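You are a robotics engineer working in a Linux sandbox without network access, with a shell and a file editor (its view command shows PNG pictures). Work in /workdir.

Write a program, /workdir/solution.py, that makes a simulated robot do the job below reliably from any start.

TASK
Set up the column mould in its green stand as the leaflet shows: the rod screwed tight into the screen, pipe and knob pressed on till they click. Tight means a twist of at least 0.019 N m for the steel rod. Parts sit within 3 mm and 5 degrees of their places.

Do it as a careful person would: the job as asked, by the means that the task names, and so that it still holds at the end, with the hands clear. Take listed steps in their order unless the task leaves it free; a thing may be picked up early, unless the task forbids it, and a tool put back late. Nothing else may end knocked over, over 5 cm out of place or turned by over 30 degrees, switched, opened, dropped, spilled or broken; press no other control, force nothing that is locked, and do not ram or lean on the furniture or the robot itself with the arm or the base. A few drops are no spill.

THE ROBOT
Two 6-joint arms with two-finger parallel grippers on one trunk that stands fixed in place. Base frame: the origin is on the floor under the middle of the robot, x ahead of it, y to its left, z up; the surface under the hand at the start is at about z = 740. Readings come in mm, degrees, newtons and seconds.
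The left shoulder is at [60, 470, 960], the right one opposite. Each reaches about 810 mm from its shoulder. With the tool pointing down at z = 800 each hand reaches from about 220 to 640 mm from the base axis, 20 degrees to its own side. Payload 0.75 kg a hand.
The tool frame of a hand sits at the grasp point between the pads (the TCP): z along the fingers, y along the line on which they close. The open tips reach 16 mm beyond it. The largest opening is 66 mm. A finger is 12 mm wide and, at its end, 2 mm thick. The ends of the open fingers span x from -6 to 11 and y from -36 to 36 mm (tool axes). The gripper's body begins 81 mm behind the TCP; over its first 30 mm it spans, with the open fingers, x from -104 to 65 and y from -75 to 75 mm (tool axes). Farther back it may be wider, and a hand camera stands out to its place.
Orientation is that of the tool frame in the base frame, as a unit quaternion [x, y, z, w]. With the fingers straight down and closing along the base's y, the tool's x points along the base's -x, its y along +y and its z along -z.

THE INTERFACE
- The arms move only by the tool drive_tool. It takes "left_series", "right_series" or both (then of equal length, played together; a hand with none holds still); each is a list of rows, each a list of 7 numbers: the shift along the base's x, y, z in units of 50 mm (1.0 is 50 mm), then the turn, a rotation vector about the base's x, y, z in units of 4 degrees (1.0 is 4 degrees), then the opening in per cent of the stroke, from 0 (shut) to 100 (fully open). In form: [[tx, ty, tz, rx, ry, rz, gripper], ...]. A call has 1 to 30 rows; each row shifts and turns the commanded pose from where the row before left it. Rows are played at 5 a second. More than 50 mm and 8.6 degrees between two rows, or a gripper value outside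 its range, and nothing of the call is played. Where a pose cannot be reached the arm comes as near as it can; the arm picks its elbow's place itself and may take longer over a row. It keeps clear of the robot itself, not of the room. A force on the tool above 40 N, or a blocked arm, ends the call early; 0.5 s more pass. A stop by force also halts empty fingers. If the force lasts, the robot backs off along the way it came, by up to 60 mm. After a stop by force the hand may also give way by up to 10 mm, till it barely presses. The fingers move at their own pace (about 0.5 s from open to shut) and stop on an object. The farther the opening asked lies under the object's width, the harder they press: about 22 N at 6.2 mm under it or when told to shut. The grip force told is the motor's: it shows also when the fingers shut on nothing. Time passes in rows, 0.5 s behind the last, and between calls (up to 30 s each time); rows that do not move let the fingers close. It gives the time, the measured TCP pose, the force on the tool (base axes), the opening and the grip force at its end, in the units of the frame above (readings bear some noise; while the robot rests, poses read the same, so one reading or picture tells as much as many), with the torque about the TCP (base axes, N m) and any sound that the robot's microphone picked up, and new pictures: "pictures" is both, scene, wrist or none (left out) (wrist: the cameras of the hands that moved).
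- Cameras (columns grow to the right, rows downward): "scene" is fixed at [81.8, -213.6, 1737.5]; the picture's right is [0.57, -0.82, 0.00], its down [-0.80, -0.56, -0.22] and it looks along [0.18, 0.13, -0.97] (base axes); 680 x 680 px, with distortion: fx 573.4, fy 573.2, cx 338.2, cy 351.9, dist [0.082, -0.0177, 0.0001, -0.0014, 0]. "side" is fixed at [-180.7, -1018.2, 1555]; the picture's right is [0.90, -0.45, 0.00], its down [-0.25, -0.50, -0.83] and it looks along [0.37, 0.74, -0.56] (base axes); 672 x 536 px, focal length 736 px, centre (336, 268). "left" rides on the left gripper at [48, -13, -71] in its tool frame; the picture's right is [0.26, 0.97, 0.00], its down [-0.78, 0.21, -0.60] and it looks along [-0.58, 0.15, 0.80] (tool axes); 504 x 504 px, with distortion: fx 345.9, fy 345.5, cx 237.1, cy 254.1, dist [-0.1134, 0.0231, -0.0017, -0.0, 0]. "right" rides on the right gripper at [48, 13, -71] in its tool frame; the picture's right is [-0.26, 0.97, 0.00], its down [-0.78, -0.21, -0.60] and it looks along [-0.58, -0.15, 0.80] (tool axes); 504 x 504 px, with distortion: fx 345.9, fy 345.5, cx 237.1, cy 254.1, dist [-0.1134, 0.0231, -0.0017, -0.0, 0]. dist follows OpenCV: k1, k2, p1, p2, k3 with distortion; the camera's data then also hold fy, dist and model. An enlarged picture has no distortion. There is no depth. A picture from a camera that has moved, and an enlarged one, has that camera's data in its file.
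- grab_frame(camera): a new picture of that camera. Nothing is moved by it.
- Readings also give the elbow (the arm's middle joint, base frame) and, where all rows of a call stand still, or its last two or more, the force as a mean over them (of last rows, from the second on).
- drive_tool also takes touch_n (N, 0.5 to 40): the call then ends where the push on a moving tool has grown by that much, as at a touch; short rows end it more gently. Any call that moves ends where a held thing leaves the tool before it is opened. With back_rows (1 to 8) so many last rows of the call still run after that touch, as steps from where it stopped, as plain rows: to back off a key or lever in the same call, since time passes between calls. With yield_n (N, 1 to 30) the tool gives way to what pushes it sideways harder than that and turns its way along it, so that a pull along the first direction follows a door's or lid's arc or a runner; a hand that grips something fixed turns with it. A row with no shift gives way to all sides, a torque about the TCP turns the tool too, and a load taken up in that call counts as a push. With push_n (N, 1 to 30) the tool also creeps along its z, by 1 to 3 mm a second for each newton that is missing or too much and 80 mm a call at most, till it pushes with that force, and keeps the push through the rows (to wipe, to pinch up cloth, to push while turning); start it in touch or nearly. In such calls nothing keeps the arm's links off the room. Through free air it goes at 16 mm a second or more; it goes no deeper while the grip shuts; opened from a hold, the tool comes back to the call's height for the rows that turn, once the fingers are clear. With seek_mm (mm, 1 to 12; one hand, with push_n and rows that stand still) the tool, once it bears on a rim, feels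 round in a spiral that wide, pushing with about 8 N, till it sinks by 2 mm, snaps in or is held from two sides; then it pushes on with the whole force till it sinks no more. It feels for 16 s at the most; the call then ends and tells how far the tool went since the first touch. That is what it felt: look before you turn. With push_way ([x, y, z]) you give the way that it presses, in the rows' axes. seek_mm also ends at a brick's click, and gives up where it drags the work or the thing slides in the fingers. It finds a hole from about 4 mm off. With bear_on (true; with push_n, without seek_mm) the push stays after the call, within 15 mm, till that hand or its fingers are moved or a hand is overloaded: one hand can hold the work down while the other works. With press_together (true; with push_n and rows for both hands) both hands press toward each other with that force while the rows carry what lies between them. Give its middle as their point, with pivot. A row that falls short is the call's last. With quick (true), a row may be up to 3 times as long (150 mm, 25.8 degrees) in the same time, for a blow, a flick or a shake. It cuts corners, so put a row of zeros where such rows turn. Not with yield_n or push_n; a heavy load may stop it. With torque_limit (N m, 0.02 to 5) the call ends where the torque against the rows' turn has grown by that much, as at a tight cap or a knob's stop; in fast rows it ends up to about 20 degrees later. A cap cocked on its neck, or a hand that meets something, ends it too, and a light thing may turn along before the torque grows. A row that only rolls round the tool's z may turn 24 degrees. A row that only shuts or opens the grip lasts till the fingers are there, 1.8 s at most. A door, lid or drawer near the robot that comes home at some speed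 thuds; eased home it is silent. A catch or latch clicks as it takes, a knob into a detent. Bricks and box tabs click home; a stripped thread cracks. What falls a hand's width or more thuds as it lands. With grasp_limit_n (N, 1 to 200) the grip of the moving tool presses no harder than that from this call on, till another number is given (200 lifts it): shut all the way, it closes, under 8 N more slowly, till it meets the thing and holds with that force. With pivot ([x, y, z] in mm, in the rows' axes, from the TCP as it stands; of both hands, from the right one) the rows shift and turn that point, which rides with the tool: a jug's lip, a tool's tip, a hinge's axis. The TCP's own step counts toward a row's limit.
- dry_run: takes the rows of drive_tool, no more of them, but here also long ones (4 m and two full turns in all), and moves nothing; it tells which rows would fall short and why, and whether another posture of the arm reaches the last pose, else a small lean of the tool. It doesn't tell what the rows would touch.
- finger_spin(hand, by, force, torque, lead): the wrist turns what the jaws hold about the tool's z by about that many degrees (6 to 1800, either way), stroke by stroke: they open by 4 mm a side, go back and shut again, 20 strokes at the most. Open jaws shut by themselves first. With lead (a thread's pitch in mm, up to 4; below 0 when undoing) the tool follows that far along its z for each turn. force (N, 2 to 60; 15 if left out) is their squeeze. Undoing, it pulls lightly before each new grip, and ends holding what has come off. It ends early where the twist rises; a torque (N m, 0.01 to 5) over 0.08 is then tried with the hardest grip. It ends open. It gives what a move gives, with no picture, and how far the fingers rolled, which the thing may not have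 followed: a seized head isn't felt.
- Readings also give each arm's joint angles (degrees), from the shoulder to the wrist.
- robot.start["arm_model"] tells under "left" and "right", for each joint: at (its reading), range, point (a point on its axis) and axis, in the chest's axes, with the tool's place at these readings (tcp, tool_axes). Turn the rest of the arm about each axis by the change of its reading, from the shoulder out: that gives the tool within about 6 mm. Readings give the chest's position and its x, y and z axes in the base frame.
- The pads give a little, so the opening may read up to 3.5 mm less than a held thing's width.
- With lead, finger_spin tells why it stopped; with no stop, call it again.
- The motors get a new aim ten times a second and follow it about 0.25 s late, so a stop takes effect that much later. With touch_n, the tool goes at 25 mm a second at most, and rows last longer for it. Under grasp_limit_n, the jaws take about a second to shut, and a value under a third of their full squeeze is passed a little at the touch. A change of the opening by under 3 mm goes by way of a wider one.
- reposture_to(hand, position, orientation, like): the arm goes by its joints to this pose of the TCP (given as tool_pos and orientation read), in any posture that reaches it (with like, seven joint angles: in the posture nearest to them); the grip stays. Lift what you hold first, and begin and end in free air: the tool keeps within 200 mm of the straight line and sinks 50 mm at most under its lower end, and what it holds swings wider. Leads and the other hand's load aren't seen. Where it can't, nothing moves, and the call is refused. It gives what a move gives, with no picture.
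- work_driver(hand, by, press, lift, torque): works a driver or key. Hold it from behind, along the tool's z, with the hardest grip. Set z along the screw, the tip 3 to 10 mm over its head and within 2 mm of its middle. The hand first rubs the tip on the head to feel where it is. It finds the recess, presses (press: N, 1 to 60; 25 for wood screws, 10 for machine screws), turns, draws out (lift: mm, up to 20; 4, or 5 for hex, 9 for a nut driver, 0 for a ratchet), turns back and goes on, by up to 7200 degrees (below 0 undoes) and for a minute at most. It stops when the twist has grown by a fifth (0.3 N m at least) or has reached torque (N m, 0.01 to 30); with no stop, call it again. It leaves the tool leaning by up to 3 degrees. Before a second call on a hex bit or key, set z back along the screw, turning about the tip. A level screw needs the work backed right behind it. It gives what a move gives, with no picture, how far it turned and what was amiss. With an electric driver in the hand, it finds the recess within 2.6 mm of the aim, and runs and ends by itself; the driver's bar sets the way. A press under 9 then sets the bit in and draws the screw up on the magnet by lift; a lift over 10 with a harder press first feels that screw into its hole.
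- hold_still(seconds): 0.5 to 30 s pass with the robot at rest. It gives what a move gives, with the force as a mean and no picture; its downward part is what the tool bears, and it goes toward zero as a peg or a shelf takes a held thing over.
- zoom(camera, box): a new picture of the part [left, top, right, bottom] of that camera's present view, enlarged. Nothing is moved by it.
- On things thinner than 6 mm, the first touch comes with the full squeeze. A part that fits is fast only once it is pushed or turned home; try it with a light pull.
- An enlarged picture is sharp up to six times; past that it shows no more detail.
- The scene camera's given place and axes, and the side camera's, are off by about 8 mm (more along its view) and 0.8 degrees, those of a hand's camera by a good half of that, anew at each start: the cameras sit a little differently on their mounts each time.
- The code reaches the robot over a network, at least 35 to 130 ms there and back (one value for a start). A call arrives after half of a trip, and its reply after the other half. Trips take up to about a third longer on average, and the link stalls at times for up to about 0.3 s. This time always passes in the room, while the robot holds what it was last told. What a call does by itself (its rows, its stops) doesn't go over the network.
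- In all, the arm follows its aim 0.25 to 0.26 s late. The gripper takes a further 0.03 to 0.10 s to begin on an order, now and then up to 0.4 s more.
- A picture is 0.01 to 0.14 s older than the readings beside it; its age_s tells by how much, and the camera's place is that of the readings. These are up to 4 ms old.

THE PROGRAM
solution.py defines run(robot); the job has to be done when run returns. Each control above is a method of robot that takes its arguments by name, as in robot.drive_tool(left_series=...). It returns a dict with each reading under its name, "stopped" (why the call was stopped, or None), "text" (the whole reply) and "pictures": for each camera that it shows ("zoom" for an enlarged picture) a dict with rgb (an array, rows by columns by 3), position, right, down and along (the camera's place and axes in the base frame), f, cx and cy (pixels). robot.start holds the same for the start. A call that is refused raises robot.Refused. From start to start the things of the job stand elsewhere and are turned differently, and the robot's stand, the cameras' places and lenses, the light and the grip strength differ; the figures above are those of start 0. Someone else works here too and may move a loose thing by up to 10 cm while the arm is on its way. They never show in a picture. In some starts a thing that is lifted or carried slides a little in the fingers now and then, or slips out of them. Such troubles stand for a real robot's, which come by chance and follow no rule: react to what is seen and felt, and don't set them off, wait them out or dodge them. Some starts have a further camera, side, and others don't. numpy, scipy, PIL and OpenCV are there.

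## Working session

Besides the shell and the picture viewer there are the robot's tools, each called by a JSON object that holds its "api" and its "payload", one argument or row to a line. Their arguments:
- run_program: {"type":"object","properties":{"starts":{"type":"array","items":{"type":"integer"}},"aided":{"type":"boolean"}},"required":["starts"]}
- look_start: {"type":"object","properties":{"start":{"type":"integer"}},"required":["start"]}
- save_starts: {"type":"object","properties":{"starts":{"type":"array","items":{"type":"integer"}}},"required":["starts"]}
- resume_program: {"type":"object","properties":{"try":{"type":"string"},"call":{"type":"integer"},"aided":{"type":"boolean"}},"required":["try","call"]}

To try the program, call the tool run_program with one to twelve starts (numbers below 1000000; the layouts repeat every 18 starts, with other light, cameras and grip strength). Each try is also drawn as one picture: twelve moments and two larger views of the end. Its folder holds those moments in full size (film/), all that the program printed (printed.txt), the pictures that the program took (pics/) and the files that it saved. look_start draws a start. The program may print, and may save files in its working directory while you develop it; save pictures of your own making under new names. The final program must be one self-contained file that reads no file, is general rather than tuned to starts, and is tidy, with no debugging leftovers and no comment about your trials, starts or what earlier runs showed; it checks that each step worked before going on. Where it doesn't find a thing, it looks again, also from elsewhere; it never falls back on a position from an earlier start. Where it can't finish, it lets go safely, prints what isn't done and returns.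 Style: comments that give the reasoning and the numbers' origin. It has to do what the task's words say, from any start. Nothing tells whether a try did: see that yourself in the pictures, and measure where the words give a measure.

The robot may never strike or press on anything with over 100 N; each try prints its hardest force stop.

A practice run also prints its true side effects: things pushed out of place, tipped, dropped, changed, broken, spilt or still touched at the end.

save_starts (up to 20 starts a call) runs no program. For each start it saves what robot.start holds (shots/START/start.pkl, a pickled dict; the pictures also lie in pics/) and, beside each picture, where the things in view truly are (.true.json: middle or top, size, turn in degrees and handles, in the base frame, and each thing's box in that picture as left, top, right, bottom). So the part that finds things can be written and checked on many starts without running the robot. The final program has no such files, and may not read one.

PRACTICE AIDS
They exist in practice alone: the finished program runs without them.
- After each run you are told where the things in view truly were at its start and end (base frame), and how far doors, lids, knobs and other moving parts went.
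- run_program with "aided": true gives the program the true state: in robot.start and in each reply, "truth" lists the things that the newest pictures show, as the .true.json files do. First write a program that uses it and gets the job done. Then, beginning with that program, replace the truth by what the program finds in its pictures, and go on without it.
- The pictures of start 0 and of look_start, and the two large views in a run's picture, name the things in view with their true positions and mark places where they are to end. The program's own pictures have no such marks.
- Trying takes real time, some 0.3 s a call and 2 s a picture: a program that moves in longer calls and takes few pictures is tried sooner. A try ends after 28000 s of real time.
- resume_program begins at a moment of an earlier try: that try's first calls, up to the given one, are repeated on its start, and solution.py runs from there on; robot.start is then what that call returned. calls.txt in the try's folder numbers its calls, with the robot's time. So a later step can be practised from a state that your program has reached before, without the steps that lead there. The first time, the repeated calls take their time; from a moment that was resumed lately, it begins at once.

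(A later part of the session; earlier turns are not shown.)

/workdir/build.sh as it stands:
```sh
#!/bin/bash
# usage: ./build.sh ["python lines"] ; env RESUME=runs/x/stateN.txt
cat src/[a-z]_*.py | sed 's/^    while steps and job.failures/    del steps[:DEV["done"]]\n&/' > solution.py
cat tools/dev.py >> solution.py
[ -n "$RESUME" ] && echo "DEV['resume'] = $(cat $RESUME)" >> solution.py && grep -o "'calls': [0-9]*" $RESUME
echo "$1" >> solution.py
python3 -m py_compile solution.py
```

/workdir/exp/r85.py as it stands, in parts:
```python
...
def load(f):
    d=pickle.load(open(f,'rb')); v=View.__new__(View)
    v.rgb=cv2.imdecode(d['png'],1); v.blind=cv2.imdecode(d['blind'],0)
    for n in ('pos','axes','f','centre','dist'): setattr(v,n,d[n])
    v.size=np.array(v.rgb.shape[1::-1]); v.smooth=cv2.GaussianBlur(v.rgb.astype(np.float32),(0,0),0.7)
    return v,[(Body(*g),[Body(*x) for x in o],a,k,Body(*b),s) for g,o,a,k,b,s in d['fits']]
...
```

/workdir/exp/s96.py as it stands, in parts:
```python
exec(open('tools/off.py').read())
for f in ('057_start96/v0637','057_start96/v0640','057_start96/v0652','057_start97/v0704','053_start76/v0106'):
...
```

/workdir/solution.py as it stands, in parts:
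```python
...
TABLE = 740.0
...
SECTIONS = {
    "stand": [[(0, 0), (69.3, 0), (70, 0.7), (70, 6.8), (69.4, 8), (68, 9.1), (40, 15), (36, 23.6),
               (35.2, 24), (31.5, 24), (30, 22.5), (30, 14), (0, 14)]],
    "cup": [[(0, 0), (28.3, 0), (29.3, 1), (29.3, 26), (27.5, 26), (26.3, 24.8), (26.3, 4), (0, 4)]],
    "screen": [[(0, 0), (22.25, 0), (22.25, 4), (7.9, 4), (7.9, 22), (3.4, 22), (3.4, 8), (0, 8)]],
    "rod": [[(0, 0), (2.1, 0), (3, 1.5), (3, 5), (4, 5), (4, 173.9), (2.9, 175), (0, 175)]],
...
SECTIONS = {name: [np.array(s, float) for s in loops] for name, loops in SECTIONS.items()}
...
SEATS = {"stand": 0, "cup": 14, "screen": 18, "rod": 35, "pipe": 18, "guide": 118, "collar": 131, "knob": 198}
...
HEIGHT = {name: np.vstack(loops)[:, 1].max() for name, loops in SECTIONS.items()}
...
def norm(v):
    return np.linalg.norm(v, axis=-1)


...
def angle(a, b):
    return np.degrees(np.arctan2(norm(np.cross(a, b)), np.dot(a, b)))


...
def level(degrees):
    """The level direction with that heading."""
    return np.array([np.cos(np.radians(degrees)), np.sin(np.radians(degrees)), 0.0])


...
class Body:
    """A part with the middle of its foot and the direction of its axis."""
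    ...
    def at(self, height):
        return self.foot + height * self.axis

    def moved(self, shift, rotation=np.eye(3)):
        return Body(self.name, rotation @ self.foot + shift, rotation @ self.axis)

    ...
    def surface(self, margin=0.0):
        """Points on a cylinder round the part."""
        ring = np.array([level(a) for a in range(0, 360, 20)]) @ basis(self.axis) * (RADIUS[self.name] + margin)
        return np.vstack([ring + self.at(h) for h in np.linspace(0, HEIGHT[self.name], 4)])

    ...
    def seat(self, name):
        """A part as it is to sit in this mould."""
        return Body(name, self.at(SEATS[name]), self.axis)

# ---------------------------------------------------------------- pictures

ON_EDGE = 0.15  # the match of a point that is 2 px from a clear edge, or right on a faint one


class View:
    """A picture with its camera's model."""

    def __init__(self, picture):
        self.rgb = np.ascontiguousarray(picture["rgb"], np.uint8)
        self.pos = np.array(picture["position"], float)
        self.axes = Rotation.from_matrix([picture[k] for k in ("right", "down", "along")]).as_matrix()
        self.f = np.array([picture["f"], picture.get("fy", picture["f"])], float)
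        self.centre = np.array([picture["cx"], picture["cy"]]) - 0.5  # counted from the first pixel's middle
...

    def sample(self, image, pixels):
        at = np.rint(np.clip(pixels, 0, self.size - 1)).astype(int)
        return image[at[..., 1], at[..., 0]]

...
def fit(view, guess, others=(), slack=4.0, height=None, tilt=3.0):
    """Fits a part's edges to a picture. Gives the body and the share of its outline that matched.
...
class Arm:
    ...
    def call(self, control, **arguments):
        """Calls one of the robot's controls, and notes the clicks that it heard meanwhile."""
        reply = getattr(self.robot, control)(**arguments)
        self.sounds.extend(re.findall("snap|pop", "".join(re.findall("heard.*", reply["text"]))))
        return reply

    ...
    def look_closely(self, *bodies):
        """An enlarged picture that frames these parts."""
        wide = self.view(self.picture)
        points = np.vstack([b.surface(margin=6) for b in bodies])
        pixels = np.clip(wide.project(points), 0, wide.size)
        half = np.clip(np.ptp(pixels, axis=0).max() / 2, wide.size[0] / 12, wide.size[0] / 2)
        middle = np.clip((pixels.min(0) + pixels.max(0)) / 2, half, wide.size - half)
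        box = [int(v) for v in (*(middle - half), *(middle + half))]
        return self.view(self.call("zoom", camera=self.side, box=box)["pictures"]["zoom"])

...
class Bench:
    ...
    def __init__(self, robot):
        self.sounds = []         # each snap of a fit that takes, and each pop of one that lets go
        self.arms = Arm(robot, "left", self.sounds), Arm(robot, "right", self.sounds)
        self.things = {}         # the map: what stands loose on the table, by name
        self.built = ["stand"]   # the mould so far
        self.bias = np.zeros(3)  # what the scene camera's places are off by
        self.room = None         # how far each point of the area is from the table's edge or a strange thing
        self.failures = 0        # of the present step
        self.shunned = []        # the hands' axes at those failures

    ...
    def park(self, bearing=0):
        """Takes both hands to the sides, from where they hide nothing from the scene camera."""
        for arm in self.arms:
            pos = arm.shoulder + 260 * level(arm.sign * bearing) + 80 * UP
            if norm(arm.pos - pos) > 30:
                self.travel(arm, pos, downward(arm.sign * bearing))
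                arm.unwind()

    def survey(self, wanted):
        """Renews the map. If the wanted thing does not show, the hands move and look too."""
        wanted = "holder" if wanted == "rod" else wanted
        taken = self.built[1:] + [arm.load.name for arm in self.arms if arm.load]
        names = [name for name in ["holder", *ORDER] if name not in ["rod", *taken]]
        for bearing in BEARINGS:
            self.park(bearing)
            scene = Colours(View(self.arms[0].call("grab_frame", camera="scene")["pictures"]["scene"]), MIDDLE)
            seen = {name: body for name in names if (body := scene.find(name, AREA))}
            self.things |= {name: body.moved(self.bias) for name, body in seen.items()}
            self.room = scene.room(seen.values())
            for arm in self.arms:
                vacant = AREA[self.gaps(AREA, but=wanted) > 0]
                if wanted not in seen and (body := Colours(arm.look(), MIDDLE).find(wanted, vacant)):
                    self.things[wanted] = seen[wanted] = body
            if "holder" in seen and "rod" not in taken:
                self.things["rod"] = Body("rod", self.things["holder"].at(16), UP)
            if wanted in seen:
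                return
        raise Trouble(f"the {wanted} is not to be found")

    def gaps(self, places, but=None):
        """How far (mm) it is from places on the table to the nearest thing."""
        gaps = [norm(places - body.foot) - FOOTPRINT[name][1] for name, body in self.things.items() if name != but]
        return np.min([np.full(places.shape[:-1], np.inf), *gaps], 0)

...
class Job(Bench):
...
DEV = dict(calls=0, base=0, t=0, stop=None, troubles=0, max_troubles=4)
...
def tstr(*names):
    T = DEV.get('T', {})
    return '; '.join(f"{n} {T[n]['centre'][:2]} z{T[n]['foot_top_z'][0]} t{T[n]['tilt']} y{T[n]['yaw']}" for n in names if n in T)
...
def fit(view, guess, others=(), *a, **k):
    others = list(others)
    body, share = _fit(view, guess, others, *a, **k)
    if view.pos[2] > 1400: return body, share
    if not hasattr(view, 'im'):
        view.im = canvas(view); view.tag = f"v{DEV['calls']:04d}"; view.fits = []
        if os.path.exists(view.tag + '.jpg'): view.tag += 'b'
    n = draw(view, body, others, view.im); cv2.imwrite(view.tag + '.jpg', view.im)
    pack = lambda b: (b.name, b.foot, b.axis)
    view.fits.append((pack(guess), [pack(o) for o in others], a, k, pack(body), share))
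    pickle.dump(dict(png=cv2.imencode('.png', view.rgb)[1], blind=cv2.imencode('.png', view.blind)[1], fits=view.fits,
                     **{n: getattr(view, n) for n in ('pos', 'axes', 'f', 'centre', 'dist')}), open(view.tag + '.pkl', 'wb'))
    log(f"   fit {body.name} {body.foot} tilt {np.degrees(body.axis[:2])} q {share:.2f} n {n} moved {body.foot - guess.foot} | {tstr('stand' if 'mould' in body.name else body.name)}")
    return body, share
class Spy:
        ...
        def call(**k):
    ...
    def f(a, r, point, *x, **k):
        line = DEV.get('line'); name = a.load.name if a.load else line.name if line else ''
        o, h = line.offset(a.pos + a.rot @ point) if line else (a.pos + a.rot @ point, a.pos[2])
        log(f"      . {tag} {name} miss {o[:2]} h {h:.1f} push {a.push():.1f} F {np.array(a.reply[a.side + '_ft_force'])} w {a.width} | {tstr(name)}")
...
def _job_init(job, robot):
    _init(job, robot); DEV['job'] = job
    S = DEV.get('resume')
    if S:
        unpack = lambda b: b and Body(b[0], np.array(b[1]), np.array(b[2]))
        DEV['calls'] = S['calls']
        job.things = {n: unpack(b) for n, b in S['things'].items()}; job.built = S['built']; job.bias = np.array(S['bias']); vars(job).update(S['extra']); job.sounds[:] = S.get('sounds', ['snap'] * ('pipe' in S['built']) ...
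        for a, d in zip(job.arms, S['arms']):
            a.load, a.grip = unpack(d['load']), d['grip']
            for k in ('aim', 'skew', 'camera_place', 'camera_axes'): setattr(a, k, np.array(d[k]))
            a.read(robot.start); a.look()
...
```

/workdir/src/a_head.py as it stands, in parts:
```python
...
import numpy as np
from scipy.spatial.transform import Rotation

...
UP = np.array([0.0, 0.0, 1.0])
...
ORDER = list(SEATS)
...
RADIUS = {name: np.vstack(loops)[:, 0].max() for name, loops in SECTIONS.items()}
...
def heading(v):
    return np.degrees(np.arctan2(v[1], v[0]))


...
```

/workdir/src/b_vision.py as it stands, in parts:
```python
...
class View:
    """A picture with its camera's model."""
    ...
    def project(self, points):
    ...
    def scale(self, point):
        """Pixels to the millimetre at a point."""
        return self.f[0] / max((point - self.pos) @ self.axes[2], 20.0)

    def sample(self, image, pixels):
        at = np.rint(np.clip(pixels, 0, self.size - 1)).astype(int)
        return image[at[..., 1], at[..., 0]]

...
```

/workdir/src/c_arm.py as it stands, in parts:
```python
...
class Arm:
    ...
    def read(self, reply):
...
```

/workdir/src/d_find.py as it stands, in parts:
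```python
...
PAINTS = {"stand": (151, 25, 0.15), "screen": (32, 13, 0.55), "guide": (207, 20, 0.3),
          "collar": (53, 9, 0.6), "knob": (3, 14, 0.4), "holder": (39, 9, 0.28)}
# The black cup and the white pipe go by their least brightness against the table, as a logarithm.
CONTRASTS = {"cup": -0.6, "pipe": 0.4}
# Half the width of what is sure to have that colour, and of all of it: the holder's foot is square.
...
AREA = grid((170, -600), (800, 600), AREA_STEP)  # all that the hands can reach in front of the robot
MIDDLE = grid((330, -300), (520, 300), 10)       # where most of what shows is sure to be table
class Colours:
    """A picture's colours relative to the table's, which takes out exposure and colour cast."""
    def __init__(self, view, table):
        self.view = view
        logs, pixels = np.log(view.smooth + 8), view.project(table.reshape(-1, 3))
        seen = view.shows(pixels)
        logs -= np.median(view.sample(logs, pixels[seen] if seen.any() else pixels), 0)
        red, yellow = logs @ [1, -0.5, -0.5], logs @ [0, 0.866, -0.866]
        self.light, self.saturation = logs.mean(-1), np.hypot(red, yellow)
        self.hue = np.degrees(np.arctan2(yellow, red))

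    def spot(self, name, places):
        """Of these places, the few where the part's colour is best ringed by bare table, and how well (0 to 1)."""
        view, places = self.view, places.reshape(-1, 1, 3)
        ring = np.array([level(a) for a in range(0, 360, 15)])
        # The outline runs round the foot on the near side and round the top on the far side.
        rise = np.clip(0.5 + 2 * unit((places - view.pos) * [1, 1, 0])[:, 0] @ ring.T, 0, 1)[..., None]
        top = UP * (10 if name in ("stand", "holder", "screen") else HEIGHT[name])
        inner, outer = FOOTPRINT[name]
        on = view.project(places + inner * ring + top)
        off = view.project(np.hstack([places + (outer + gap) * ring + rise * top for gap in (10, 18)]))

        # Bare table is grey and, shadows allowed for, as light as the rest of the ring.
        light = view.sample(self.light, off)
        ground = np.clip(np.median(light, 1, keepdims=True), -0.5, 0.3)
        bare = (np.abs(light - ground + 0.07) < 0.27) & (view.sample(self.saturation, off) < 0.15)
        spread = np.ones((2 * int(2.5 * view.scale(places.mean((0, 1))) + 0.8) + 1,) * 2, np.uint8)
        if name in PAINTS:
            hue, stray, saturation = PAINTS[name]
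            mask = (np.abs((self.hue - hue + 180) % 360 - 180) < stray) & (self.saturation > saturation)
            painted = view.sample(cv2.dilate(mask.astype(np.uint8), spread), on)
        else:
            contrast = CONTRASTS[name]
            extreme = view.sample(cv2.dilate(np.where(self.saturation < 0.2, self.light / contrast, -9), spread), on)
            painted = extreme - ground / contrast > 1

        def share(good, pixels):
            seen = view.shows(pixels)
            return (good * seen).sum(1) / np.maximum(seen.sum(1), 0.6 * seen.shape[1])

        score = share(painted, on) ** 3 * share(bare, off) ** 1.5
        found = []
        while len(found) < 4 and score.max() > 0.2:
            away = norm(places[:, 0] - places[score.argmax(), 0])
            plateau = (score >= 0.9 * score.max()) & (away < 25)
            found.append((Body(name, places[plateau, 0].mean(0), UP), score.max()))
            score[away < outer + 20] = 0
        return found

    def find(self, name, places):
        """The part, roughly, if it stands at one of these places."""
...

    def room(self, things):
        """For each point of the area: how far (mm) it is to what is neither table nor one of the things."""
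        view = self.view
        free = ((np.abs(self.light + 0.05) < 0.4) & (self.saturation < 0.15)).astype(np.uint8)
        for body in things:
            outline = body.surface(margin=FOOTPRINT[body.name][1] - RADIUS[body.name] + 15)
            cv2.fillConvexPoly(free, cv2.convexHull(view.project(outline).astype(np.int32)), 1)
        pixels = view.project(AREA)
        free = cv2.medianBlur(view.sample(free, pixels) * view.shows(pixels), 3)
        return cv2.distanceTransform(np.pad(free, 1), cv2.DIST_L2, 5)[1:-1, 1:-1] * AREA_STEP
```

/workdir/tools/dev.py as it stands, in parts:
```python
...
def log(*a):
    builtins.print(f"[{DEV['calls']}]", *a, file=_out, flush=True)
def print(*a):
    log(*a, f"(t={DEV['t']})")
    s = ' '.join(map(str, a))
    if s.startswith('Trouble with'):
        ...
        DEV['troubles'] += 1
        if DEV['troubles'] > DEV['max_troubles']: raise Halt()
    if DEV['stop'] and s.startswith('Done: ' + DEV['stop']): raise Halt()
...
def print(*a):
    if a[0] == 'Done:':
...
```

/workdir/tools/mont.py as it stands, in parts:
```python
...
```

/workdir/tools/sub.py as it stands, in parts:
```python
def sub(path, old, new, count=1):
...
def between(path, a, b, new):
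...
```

View /workdir/tmp/a.png

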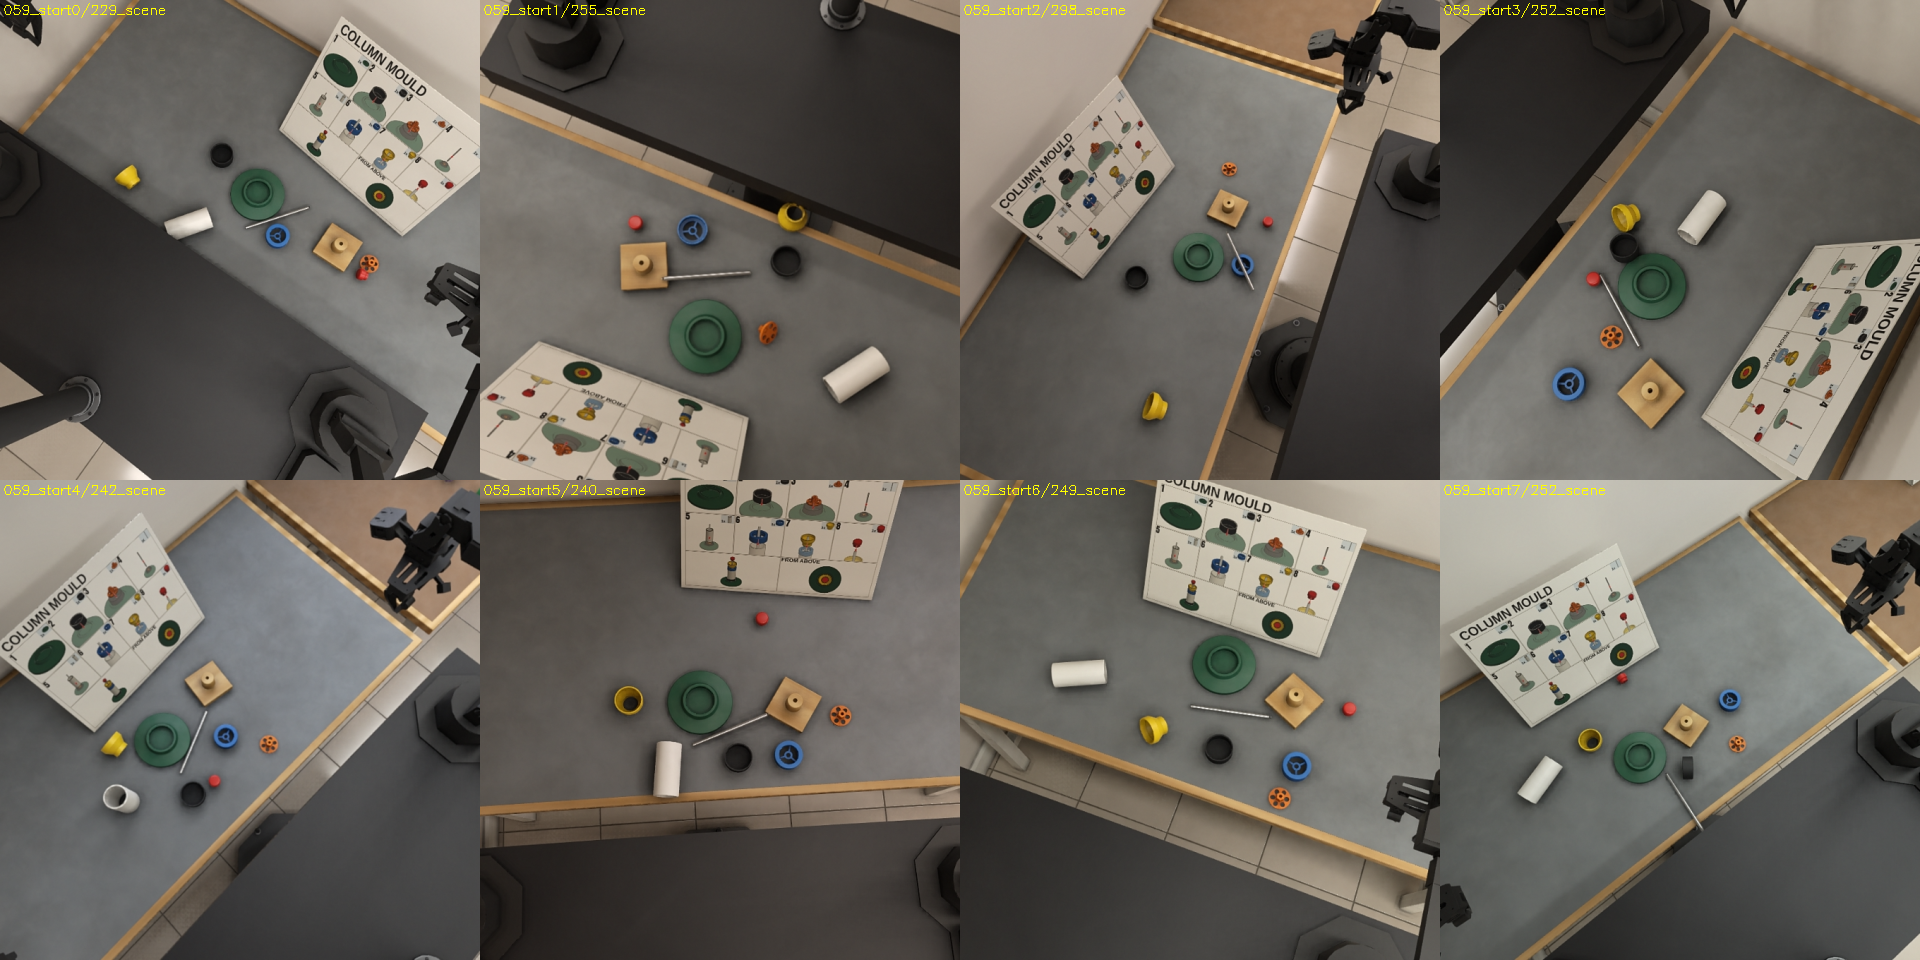

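```bash
cd /workdir && grep -h -B6 DROPFAIL runs/059_*/out.txt | sed 's/  */ /g' | cut -c1-170; python3 - <<'E'
exec(open('tools/sub.py').read())
sub('a','from scipy.spatial.transform import Rotation','from scipy import ndimage\nfrom scipy.spatial.transform import Rotation')
sub('d','''# The black cup and the white pipe go by their least brightness against the table, as a logarithm.
CONTRASTS = {"cup": -0.6, "pipe": 0.4}''','''# What is black, white or shiny goes by its least brightness against the table, as a logarithm.
CONTRASTS = {"cup": -0.6, "pipe": 0.4, "rod": 0.2}''')
between('d','        spread = np.ones','\n        def share','')
sub('d','share(painted, on)','share(self.painted(name, on, ground), on)')
sub('d','    def spot(self','''    def painted(self, name, pixels, ground):
        """Which pixels are within 2.5 mm of a part's colour; ground is the table's brightness round them."""
        view = self.view
        spread = np.ones((2 * int(2.5 * self.scale + 0.8) + 1,) * 2, np.uint8)
        if name in PAINTS:
            hue, stray, saturation = PAINTS[name]
            mask = (np.abs((self.hue - hue + 180) % 360 - 180) < stray) & (self.saturation > saturation)
            return view.sample(cv2.dilate(mask.astype(np.uint8), spread), pixels)
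        extreme = cv2.dilate(np.where(self.saturation < 0.2, self.light / CONTRASTS[name], -9), spread)
        return view.sample(extreme, pixels) - ground / CONTRASTS[name] > 1

    def spot(self''')
sub('d','''        self.view = view
        logs, pixels = np.log(view.smooth + 8), view.project(table.reshape(-1, 3))''','''        table = table.reshape(-1, 3)
        self.view, self.scale = view, view.scale(table.mean(0))
        logs, pixels = np.log(view.smooth + 8), view.project(table)''')
sub('d','    def room(self','''    def patches(self, name, table):
        """Yields middle and heading of the largest patches of a part's colour on that part of the area."""
        pixels = self.view.project(AREA + UP * RADIUS[name])
        ground = ndimage.median_filter(self.view.sample(self.light, pixels), 31)
        labels, _ = ndimage.label(self.painted(name, pixels, ground) & table, np.ones((3, 3)))
        for label in np.argsort(-np.bincount(labels.ravel())[1:])[:3]:
            patch = AREA[labels == label + 1]
            yield patch.mean(0), heading(np.linalg.svd(patch - patch.mean(0))[2][0]), len(patch)

    def room(self''')
E
cat > exp/patches.py <<'E'
exec(open('tools/off.py').read())
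def loads(f):
    d = pickle.load(open(f,'rb')); d['pic']['rgb'] = cv2.imdecode(d['pic']['rgb'],1); return Colours(View(d['pic']), MIDDLE), d['T']
for d in sorted(glob.glob('runs/059_*'))+['runs/058_start114','runs/047_start48']:
    fs = sorted(glob.glob(d+'/s*.pkl'))
    c0,_ = loads(fs[0])
    seen = [b for n in ['holder',*ORDER] if n!='rod' and (b:=c0.find(n,AREA))]
    table = c0.room(seen) > 10
    c,T = loads(fs[-1])
    for n in ORDER[1:]:
        if n in T and T[n]['tilt'] > 30:
            print(d[5:], n, T[n]['centre'][:2], T[n]['tilt'], [(m[:2].round().tolist(), round(h), k) for m,h,k in c.patches(n, table)], 'found' if n!='rod' and c.find(n,AREA) else '')
E
python3 exp/patches.py
```

```text
[58] fit screen [ 325.8 -408.2 738.7] tilt [ 4.3 -2.5] q 0.00 n 92 moved [0. 0. 0.] | screen [406.0, -358.0] z740.0 t0 y-117.0
[58] fit screen [ 325.8 -408.2 738.7] tilt [4.3 2.5] q 0.00 n 94 moved [0. 0. 0.] | screen [406.0, -358.0] z740.0 t0 y-117.0
[58] fit screen [ 325.8 -408.2 738.7] tilt [0. 5.] q 0.00 n 93 moved [0. 0. 0.] | screen [406.0, -358.0] z740.0 t0 y-117.0
[58] fit screen [ 325.8 -408.2 738.7] tilt [-4.3 2.5] q 0.00 n 97 moved [0. 0. 0.] | screen [406.0, -358.0] z740.0 t0 y-117.0
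[58] fit screen [ 325.8 -408.2 738.7] tilt [-4.3 -2.5] q 0.00 n 96 moved [0. 0. 0.] | screen [406.0, -358.0] z740.0 t0 y-117.0
[59] fit screen [ 325.8 -408.2 738.7] tilt [0. 0.] q 0.00 n 115 moved [0. 0. 0.] | screen [406.0, -358.0] z740.0 t0 y-117.0
[59] DROPFAIL screen the screen is not seen where it should be
--
[91] . n cup miss [-20.1 10.9] h 37.2 push -3.2 F [-7.7 3.8 0.8] w 65.9 | cup [648.0, 33.0] z740.0 t0 y3.0
[92] !! drive_tool stopped=None ['left hand out of reach, approached as far as the arm can: row 1 (row 1: joint 2 at its end (1 is at the shoulder); short by 5.0 mm and 0
[92] . n cup miss [-20.1 10.8] h 37.3 push -2.7 F [-9. 4.8 1.5] w 65.9 | cup [648.0, 33.0] z740.0 t0 y3.0
[93] !! drive_tool stopped=None ['left hand out of reach, approached as far as the arm can: row 1 (row 1: joint 2 at its end (1 is at the shoulder); short by 4.0 mm and 0
[93] . n cup miss [-20. 10.7] h 37.4 push -2.1 F [-11.9 6.2 2.4] w 65.9 | cup [648.0, 33.0] z740.0 t0 y3.0
[93] feed cup to 18: 37.4 n 60 miss [-20. 10.7] push -2.1 | cup [648.0, 33.0] z740.0 t0 y3.0
[93] DROPFAIL cup the fingers met something above the cup
--
[174] . n pipe miss [-0. -0.2] h 105.3 push 0.0 F [ 3.1 -1.7 5.8] w 63.7 | pipe [478.0, 202.0] z740.0 t0 y149.0
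[175] . n pipe miss [-0.2 -0.5] h 100.3 push -0.9 F [ 2. -1.6 4.5] w 63.7 | pipe [478.0, 202.0] z740.0 t0 y149.0
[176] . n pipe miss [-0.6 -0.3] h 95.4 push -0.1 F [ 3.2 -2.4 5.6] w 63.7 | pipe [478.0, 202.0] z740.0 t0 y149.0
[176] feed pipe to 95: 95.4 n 8 miss [-0.6 -0.3] push -0.1 | pipe [478.0, 202.0] z740.0 t0 y149.0
[177] grip left 0 -> 51.1
[178] !! drive_tool stopped=stopped in row 5 (left hand): the held thing left the tool; the commanded pose is now the measured one ['stopped in row 5 (left hand): the hel
[178] DROPFAIL pipe stopped in row 5 (left hand): the held thing left the tool; the commanded pose is now the measured one
--
[141] fit knob [638.3 -75.3 755.6] tilt [ 4.3 -2.7] q 0.15 n 94 moved [20.2 -4.4 14.1] | knob [634.0, -126.0] z740.0 t0 y-54.0
[141] fit knob [637.8 -78.6 753.2] tilt [4.3 2.4] q 0.12 n 98 moved [19.7 -7.7 11.7] | knob [634.0, -126.0] z740.0 t0 y-54.0
[141] fit knob [637.6 -75.2 755.9] tilt [-0.2 5. ] q 0.10 n 96 moved [19.4 -4.3 14.4] | knob [634.0, -126.0] z740.0 t0 y-54.0
[141] fit knob [638.9 -75.7 755.2] tilt [-4.5 2.6] q 0.09 n 98 moved [20.8 -4.8 13.7] | knob [634.0, -126.0] z740.0 t0 y-54.0
[141] fit knob [638.8 -74.3 755.4] tilt [-4.3 -2.6] q 0.11 n 97 moved [20.6 -3.4 13.9] | knob [634.0, -126.0] z740.0 t0 y-54.0
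[142] fit knob [638. -75. 755.9] tilt [ 4.6 -3.3] q 0.12 n 167 moved [-0.3 0.3 0.3] | knob [634.0, -126.0] z740.0 t0 y-54.0
[142] DROPFAIL knob the knob is not seen where it should be
059_start0 rod [380.0, -114.0] 90 [([259.0, 53.0], -47, 257), ([390.0, -116.0], -37, 97), ([217.0, 195.0], 90, 16)] 
059_start0 pipe [233.0, 56.0] 90 [([256.0, 46.0], -47, 224), ([382.0, -117.0], -37, 80), ([783.0, -234.0], -76, 9)] 
059_start0 collar [245.0, 251.0] 69 [([256.0, 249.0], -6, 145)] found
059_start0 knob [372.0, -363.0] 79 [([387.0, -368.0], -8, 51), ([778.0, -268.0], 45, 2)] found
059_start1 screen [426.0, 98.0] 130 [([446.0, 112.0], 1, 63), ([429.0, -150.0], -18, 48), ([453.0, -120.0], -70, 13)] found
059_start1 rod [371.0, -47.0] 96 [([447.0, 294.0], -36, 291), ([392.0, -42.0], -62, 71), ([207.0, -197.0], 90, 63)] 
059_start1 pipe [435.0, 279.0] 90 [([448.0, 287.0], -35, 255), ([396.0, -42.0], -62, 57), ([208.0, -135.0], 90, 14)] 
059_start1 guide [298.0, -108.0] 180 [([324.0, -96.0], 45, 144)] found
059_start1 collar [193.0, 66.0] 180 [([252.0, 70.0], 90, 10)] 
059_start2 rod [412.0, -113.0] 90 [([413.0, -119.0], -45, 108), ([758.0, 16.0], 78, 44), ([711.0, -214.0], 85, 6)] 
059_start2 pipe [384.0, 42.0] 90 [([413.0, -112.0], -46, 91), ([766.0, 57.0], 79, 31)] 
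059_start2 collar [465.0, 299.0] 69 [([466.0, 299.0], -105, 125)] found
059_start3 rod [395.0, -75.0] 90 [([412.0, 193.0], 90, 330), ([386.0, -74.0], -27, 78), ([373.0, 78.0], 17, 29)] 
059_start3 pipe [427.0, 180.0] 90 [([416.0, 187.0], 91, 286), ([394.0, -78.0], -27, 58)] 
059_start3 collar [293.0, 97.0] 69 [([284.0, 93.0], -30, 159)] found
059_start4 rod [477.0, -12.0] 90 [([473.0, 198.0], 26, 167), ([453.0, -16.0], -65, 105), ([653.0, 25.0], 93, 26)] 
059_start4 collar [597.0, 132.0] 69 [([573.0, 126.0], 93, 126), ([780.0, -130.0], 0, 1)] found
059_start5 rod [393.0, -42.0] 95 [([344.0, 96.0], -7, 236), ([412.0, -41.0], -70, 92), ([204.0, -301.0], 91, 28)] 
059_start5 pipe [313.0, 94.0] 90 [([341.0, 92.0], -6, 206), ([406.0, -38.0], -70, 78), ([735.0, 20.0], 90, 5)] 
059_start6 rod [495.0, -105.0] 90 [([222.0, -329.0], 91, 575), ([468.0, 223.0], 114, 314), ([223.0, -31.0], 88, 95)] 
059_start6 pipe [459.0, 227.0] 90 [([461.0, 216.0], -65, 279), ([492.0, -116.0], 102, 65), ([223.0, -516.0], 98, 52)] 
059_start6 collar [398.0, 30.0] 69 [([399.0, 20.0], 30, 143), ([578.0, -235.0], 0, 2)] found
059_start7 cup [324.0, -31.0] 90 [([322.0, -34.0], 9, 59), ([409.0, -68.0], 18, 39), ([377.0, 540.0], -14, 32)] 
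059_start7 rod [265.0, 25.0] 90 [([542.0, 273.0], -69, 334), ([298.0, 8.0], -3, 70), ([188.0, -212.0], 89, 26)] 
059_start7 pipe [524.0, 283.0] 90 [([534.0, 270.0], 113, 309), ([272.0, 11.0], -4, 31), ([674.0, 203.0], 88, 17)] 
059_start7 knob [641.0, -41.0] 79 [([653.0, -58.0], -37, 55)] found
058_start114 pipe [514.0, 264.0] 90 [([515.0, 267.0], -80, 284), ([376.0, -407.0], -90, 69), ([263.0, -390.0], -47, 15)] 
047_start48 pipe [521.0, 144.0] 90 [([505.0, 140.0], 117, 289), ([312.0, -29.0], -20, 9), ([589.0, 132.0], 98, 6)] 
```

```bash
cd /workdir && python3 - <<'E'
exec(open('tools/sub.py').read())
between('d','    def patches(self','    def room(self','''    def patches(self, name, table):
        """Middle and heading of the patches of a part's colour, in that share of the area, nearest to its size."""
        pixels, found = self.view.project(AREA + UP * RADIUS[name]), []
        ground = ndimage.median_filter(self.view.sample(self.light, pixels), 31)
        labels, count = ndimage.label(self.painted(name, pixels, ground) & table, np.ones((3, 3)))
        for label in range(1, count + 1):
            middle, sides, way = cv2.minAreaRect(AREA[labels == label][:, :2].astype(np.float32))
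            misfit = norm(np.sort(sides) - np.sort([2 * RADIUS[name], HEIGHT[name]]))
            found.append((misfit, np.r_[middle, TABLE], way + 90 * (sides[1] > sides[0])))
        return [patch[1:] for patch in sorted(found, key=lambda patch: patch[0])[:2]]

''')
sub('b','    def sample(self','''    def box(self, bodies):
        """The square of the picture that frames these parts; an enlargement is sharp up to six times."""
        pixels = np.clip(self.project(np.vstack([body.surface(margin=6) for body in bodies])), 0, self.size)
        half = np.clip(np.ptp(pixels, axis=0).max() / 2, self.size[0] / 12, self.size.min() / 2)
        middle = np.clip((pixels.min(0) + pixels.max(0)) / 2, half, self.size - half)
        return [int(v) for v in (*(middle - half), *(middle + half))]

    def sample(self''')
between('c','        wide = self.view(self.picture)','        return self.view(self.call("zoom"','        box = self.view(self.picture).box(bodies)\n')
sub('a','''        return Body(name, self.at(SEATS[name]), self.axis)
''','''        return Body(name, self.at(SEATS[name]), self.axis)

    def reversed(self):
        """The part with its ends exchanged."""
        return Body(self.name, self.at(HEIGHT[self.name]), -self.axis)


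def lying(name, middle, way):
    """A part that has fallen on its side, with its top toward the heading way."""
    tilt = np.radians({"collar": 69, "knob": 79}.get(name, 90))  # these two rest on a taper
    axis = np.sin(tilt) * level(way) + np.cos(tilt) * UP
    rest = (np.vstack(SECTIONS[name]) @ [np.sin(tilt), -np.cos(tilt)]).max()
    return Body(name, np.r_[(middle - HEIGHT[name] / 2 * axis)[:2], TABLE + rest], axis)

''')
sub('e','''        self.failures = 0 ''','''        self.table = False       # which points of the area have ever been seen to be table
        self.failures = 0 ''')
sub('e','''            self.room = scene.room(seen.values())
''','''            self.room = scene.room(seen.values())
            self.table |= self.room > 10
''')
sub('e','''            scene = Colours(View(self.arms[0].call("grab_frame", camera="scene")["pictures"]["scene"]), MIDDLE)
''','''            scene = self.scene()
''')
sub('e','''    def survey(self''','''    def scene(self):
        return Colours(View(self.arms[0].call("grab_frame", camera="scene")["pictures"]["scene"]), MIDDLE)

    def survey(self''')
sub('e','''    def gaps(self''','''    def fallen(self, name):
        """A part as it lies, if the scene camera shows it on its side rather than where the map has it."""
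        self.park()
        scene, best, least = self.scene(), None, 0.72
        standing = [self.things[name].moved(-self.bias)] if name in self.things else []
        for middle, way in scene.patches(name, self.table):
            guesses = [lying(name, middle, way + a) for a in range(0, 360, 180 if name in ("rod", "pipe") else 30)]
            view = View(self.arms[0].call("zoom", camera="scene", box=scene.view.box(guesses))["pictures"]["zoom"])
            for guess in standing + guesses:
                body, share = fit(view, guess, slack=12, height=8, tilt=5)
                if share > least:
                    best, least = body, share + 0.1 * (guess in standing)
        if best and angle(best.axis, UP) > 45:
            return lying(name, best.at(HEIGHT[name] / 2) + self.bias, heading(best.axis))
        return None

    def gaps(self''')
sub('dev','''    if view.pos[2] > 1400: return body, share''','''    if view.pos[2] > 1400 and view.f[0] < 1000: return body, share''')
sub('dev','''job.built = S['built'];''','''job.built = S['built']; job.table = np.unpackbits(np.frombuffer(__import__('zlib').decompress(DEV['table']), np.uint8))[:AREA[..., 0].size].reshape(AREA.shape[:2]) > 0;''')
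E
cat > tools/table.py <<'E'
import sys, zlib, os
exec(open('tools/off.py').read())
d = pickle.load(open(sorted(glob.glob(os.path.dirname(sys.argv[1])+'/s0*.pkl'))[0],'rb')); d['pic']['rgb'] = cv2.imdecode(d['pic']['rgb'],1)
c0 = Colours(View(d['pic']), MIDDLE)
table = c0.room([b for n in ['holder',*ORDER] if n!='rod' and (b:=c0.find(n,AREA))]) > 10
print("DEV['table'] =", zlib.compress(np.packbits(table).tobytes()))
E
python3 - <<'E'
s=open('/workdir/build.sh').read()
s=s.replace('''>> solution.py && grep -o''','''>> solution.py && python3 tools/table.py $RESUME >> solution.py && grep -o''')
open('/workdir/build.sh','w').write(s)
E
cat > exp/fallen.py <<'E'
def run(robot):
    robot = Spy(robot); job = Job(robot); job.survey("stand")
    for name in ORDER[1:]:
        t = time.process_time(); b = job.fallen(name)
        log('FALLEN', name, b and (b.at(HEIGHT[name] / 2), round(heading(b.axis))), tstr(name), round(time.process_time() - t))
    log(DEV['T']['rod'])
E
RESUME=runs/059_start7/state1.txt ./build.sh "$(cat exp/fallen.py)"
```

```text
'calls': 219
```

{"api": "resume_program", "payload": {
  "try": "059_start7",
  "call": 219,
  "aided": true
}}

```text
start 7: the program ran to its end; ended at 381 s after 22 calls; force stops 0; side effects: col rod was dropped, not set down; col pipe was dropped, not set down; picture: runs/060_start7/film.png
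truly, at the start (base frame, mm): iron stand middle [427.0, 49.0, 752.0], turned -88.0 degrees; end cup middle [262.0, -114.0, 753.0], turned -35.0 degrees; flower screen middle [265.0, -227.0, 751.0], turned -101.0 degrees; rod guide middle [405.0, -303.0, 750.0], turned 107.0 degrees; pouring collar middle [585.0, 140.0, 760.0], turned -109.0 degrees; steel rod middle [421.0, -100.0, 843.0], turned -72.0 degrees; mould pipe middle [570.0, 242.0, 795.0], turned 97.0 degrees; pull knob middle [529.0, -185.0, 751.0], turned 37.0 degrees; rod holder middle [421.0, -100.0, 764.0], turned -72.0 degrees
truly, at the end (base frame, mm): iron stand middle [427.0, 49.0, 752.0], turned -88.0 degrees; end cup middle [324.0, -31.0, 769.0], turned -36.0 degrees; flower screen middle [300.0, -182.0, 751.0], turned -91.0 degrees; rod guide middle [409.0, -242.0, 750.0], turned 104.0 degrees; pouring collar middle [534.0, 128.0, 760.0], turned -110.0 degrees; steel rod middle [265.0, 25.0, 744.0], turned 86.0 degrees; mould pipe middle [524.0, 283.0, 766.0], turned 22.0 degrees; pull knob middle [641.0, -41.0, 753.0], turned -57.0 degrees
```

```bash
cd /workdir; grep -E "FALLEN|'name'" runs/060_start7/out.txt | cut -c1-400; grep -E "fit (rod|pipe)" runs/060_start7/out.txt | sed 's/  */ /g' | cut -c1-110; for n in cup screen guide collar knob; do echo $n $(grep "fit $n" runs/060_start7/out.txt | grep -o " q [0-9.]*" | tr -d ' q' | tr '\n' ' '); done; python3 tools/mont.py tmp/a.png 5 380 runs/060_start7/v*.jpg
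```

```text
[225] FALLEN cup (array([324.6, -29.4, 769.3]), 54) cup [324.0, -31.0] z729.0 t90 y-36.0 23
[228] FALLEN screen None screen [300.0, -182.0] z740.0 t0 y-91.0 17
[231] FALLEN rod (array([281. ,  24.9, 744. ]), -4) rod [265.0, 25.0] z739.0 t90 y86.0 4
[234] FALLEN pipe (array([524.7, 285.4, 766. ]), 112) pipe [524.0, 283.0] z735.0 t90 y22.0 3
[236] FALLEN guide None guide [409.0, -242.0] z740.0 t0 y104.0 14
[239] FALLEN collar None collar [534.0, 128.0] z740.0 t0 y-110.0 24
[241] FALLEN knob (array([642.8, -39.8, 754.1]), -2) knob [641.0, -41.0] z734.0 t79 y-57.0 9
[241] {'name': 'steel rod', 'centre': [265.0, 25.0, 744.0], 'size': [8.0, 8.0, 175.0], 'yaw': 86.0, 'tilt': 90, 'foot_top_z': [739.0, 749.0]}
[230] fit rod [ 433.4 -119.7 756. ] tilt [0. 0.] q 0.00 n 0 moved [0. 0. 0.] | rod [265.0, 25.0] z739.0 t90 y8
[230] fit rod [376.7 2.6 738.6] tilt [-57.2 3.9] q 0.74 n 305 moved [-5.5 0.9 -5.4] | rod [265.0, 25.0] z739.0
[230] fit rod [201.1 14.6 739.4] tilt [57.2 -3.9] q 0.76 n 297 moved [-6.5 0.5 -4.6] | rod [265.0, 25.0] z739.
[231] fit rod [ 433.4 -119.7 756. ] tilt [0. 0.] q 0.00 n 0 moved [0. 0. 0.] | rod [265.0, 25.0] z739.0 t90 y8
[231] fit rod [594.3 200.6 753. ] tilt [-21.7 53. ] q 0.30 n 319 moved [18.8 7.7 9. ] | rod [265.0, 25.0] z739
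[231] fit rod [489.1 346.7 736.1] tilt [ 21.7 -53. ] q 0.32 n 312 moved [-19. -7.8 -7.9] | rod [265.0, 25.0] z
[233] fit pipe [552.6 218.2 770.7] tilt [-21.4 53.2] q 1.00 n 267 moved [-1.4 -0.7 4.7] | pipe [524.0, 283.0] 
[233] fit pipe [511.6 320.2 769.3] tilt [ 21.4 -53.2] q 1.00 n 265 moved [-1.5 -0.8 3.3] | pipe [524.0, 283.0]
[234] fit pipe [687.4 120.2 773.3] tilt [ 0.4 57.3] q 0.40 n 284 moved [19.6 2.9 7.3] | pipe [524.0, 283.0] z7
[234] fit pipe [687.8 230.2 775.3] tilt [ -0.3 -57.3] q 0.41 n 250 moved [11.5 3.2 9.3] | pipe [524.0, 283.0] 
cup 0.24 0.20 0.25 0.29 0.16 0.27 0.24 0.24 0.23 0.30 0.20 0.25 0.25 0.15 0.08 0.97 0.16 0.10 0.31 0.22 0.13 1.00 0.14 0.08
screen 1.00 0.41 0.51 0.28 0.38 0.51 0.46 0.43 0.50 0.33 0.49 0.44 0.43 0.00 0.39 0.29 0.32 0.42 0.39 0.40 0.38 0.21 0.30 0.24 0.37 0.46
guide 0.93 0.43 0.39 0.28 0.26 0.33 0.38 0.40 0.32 0.27 0.31 0.36 0.38
collar 1.00 0.38 0.33 0.41 0.36 0.38 0.43 0.36 0.39 0.33 0.33 0.36 0.41 0.00 0.20 0.26 0.18 0.24 0.26 0.24 0.23 0.19 0.19 0.22 0.24 0.26
knob 0.62 0.73 0.46 0.51 0.46 0.40 0.52 0.97 0.54 0.36 0.58 0.51 0.53
```

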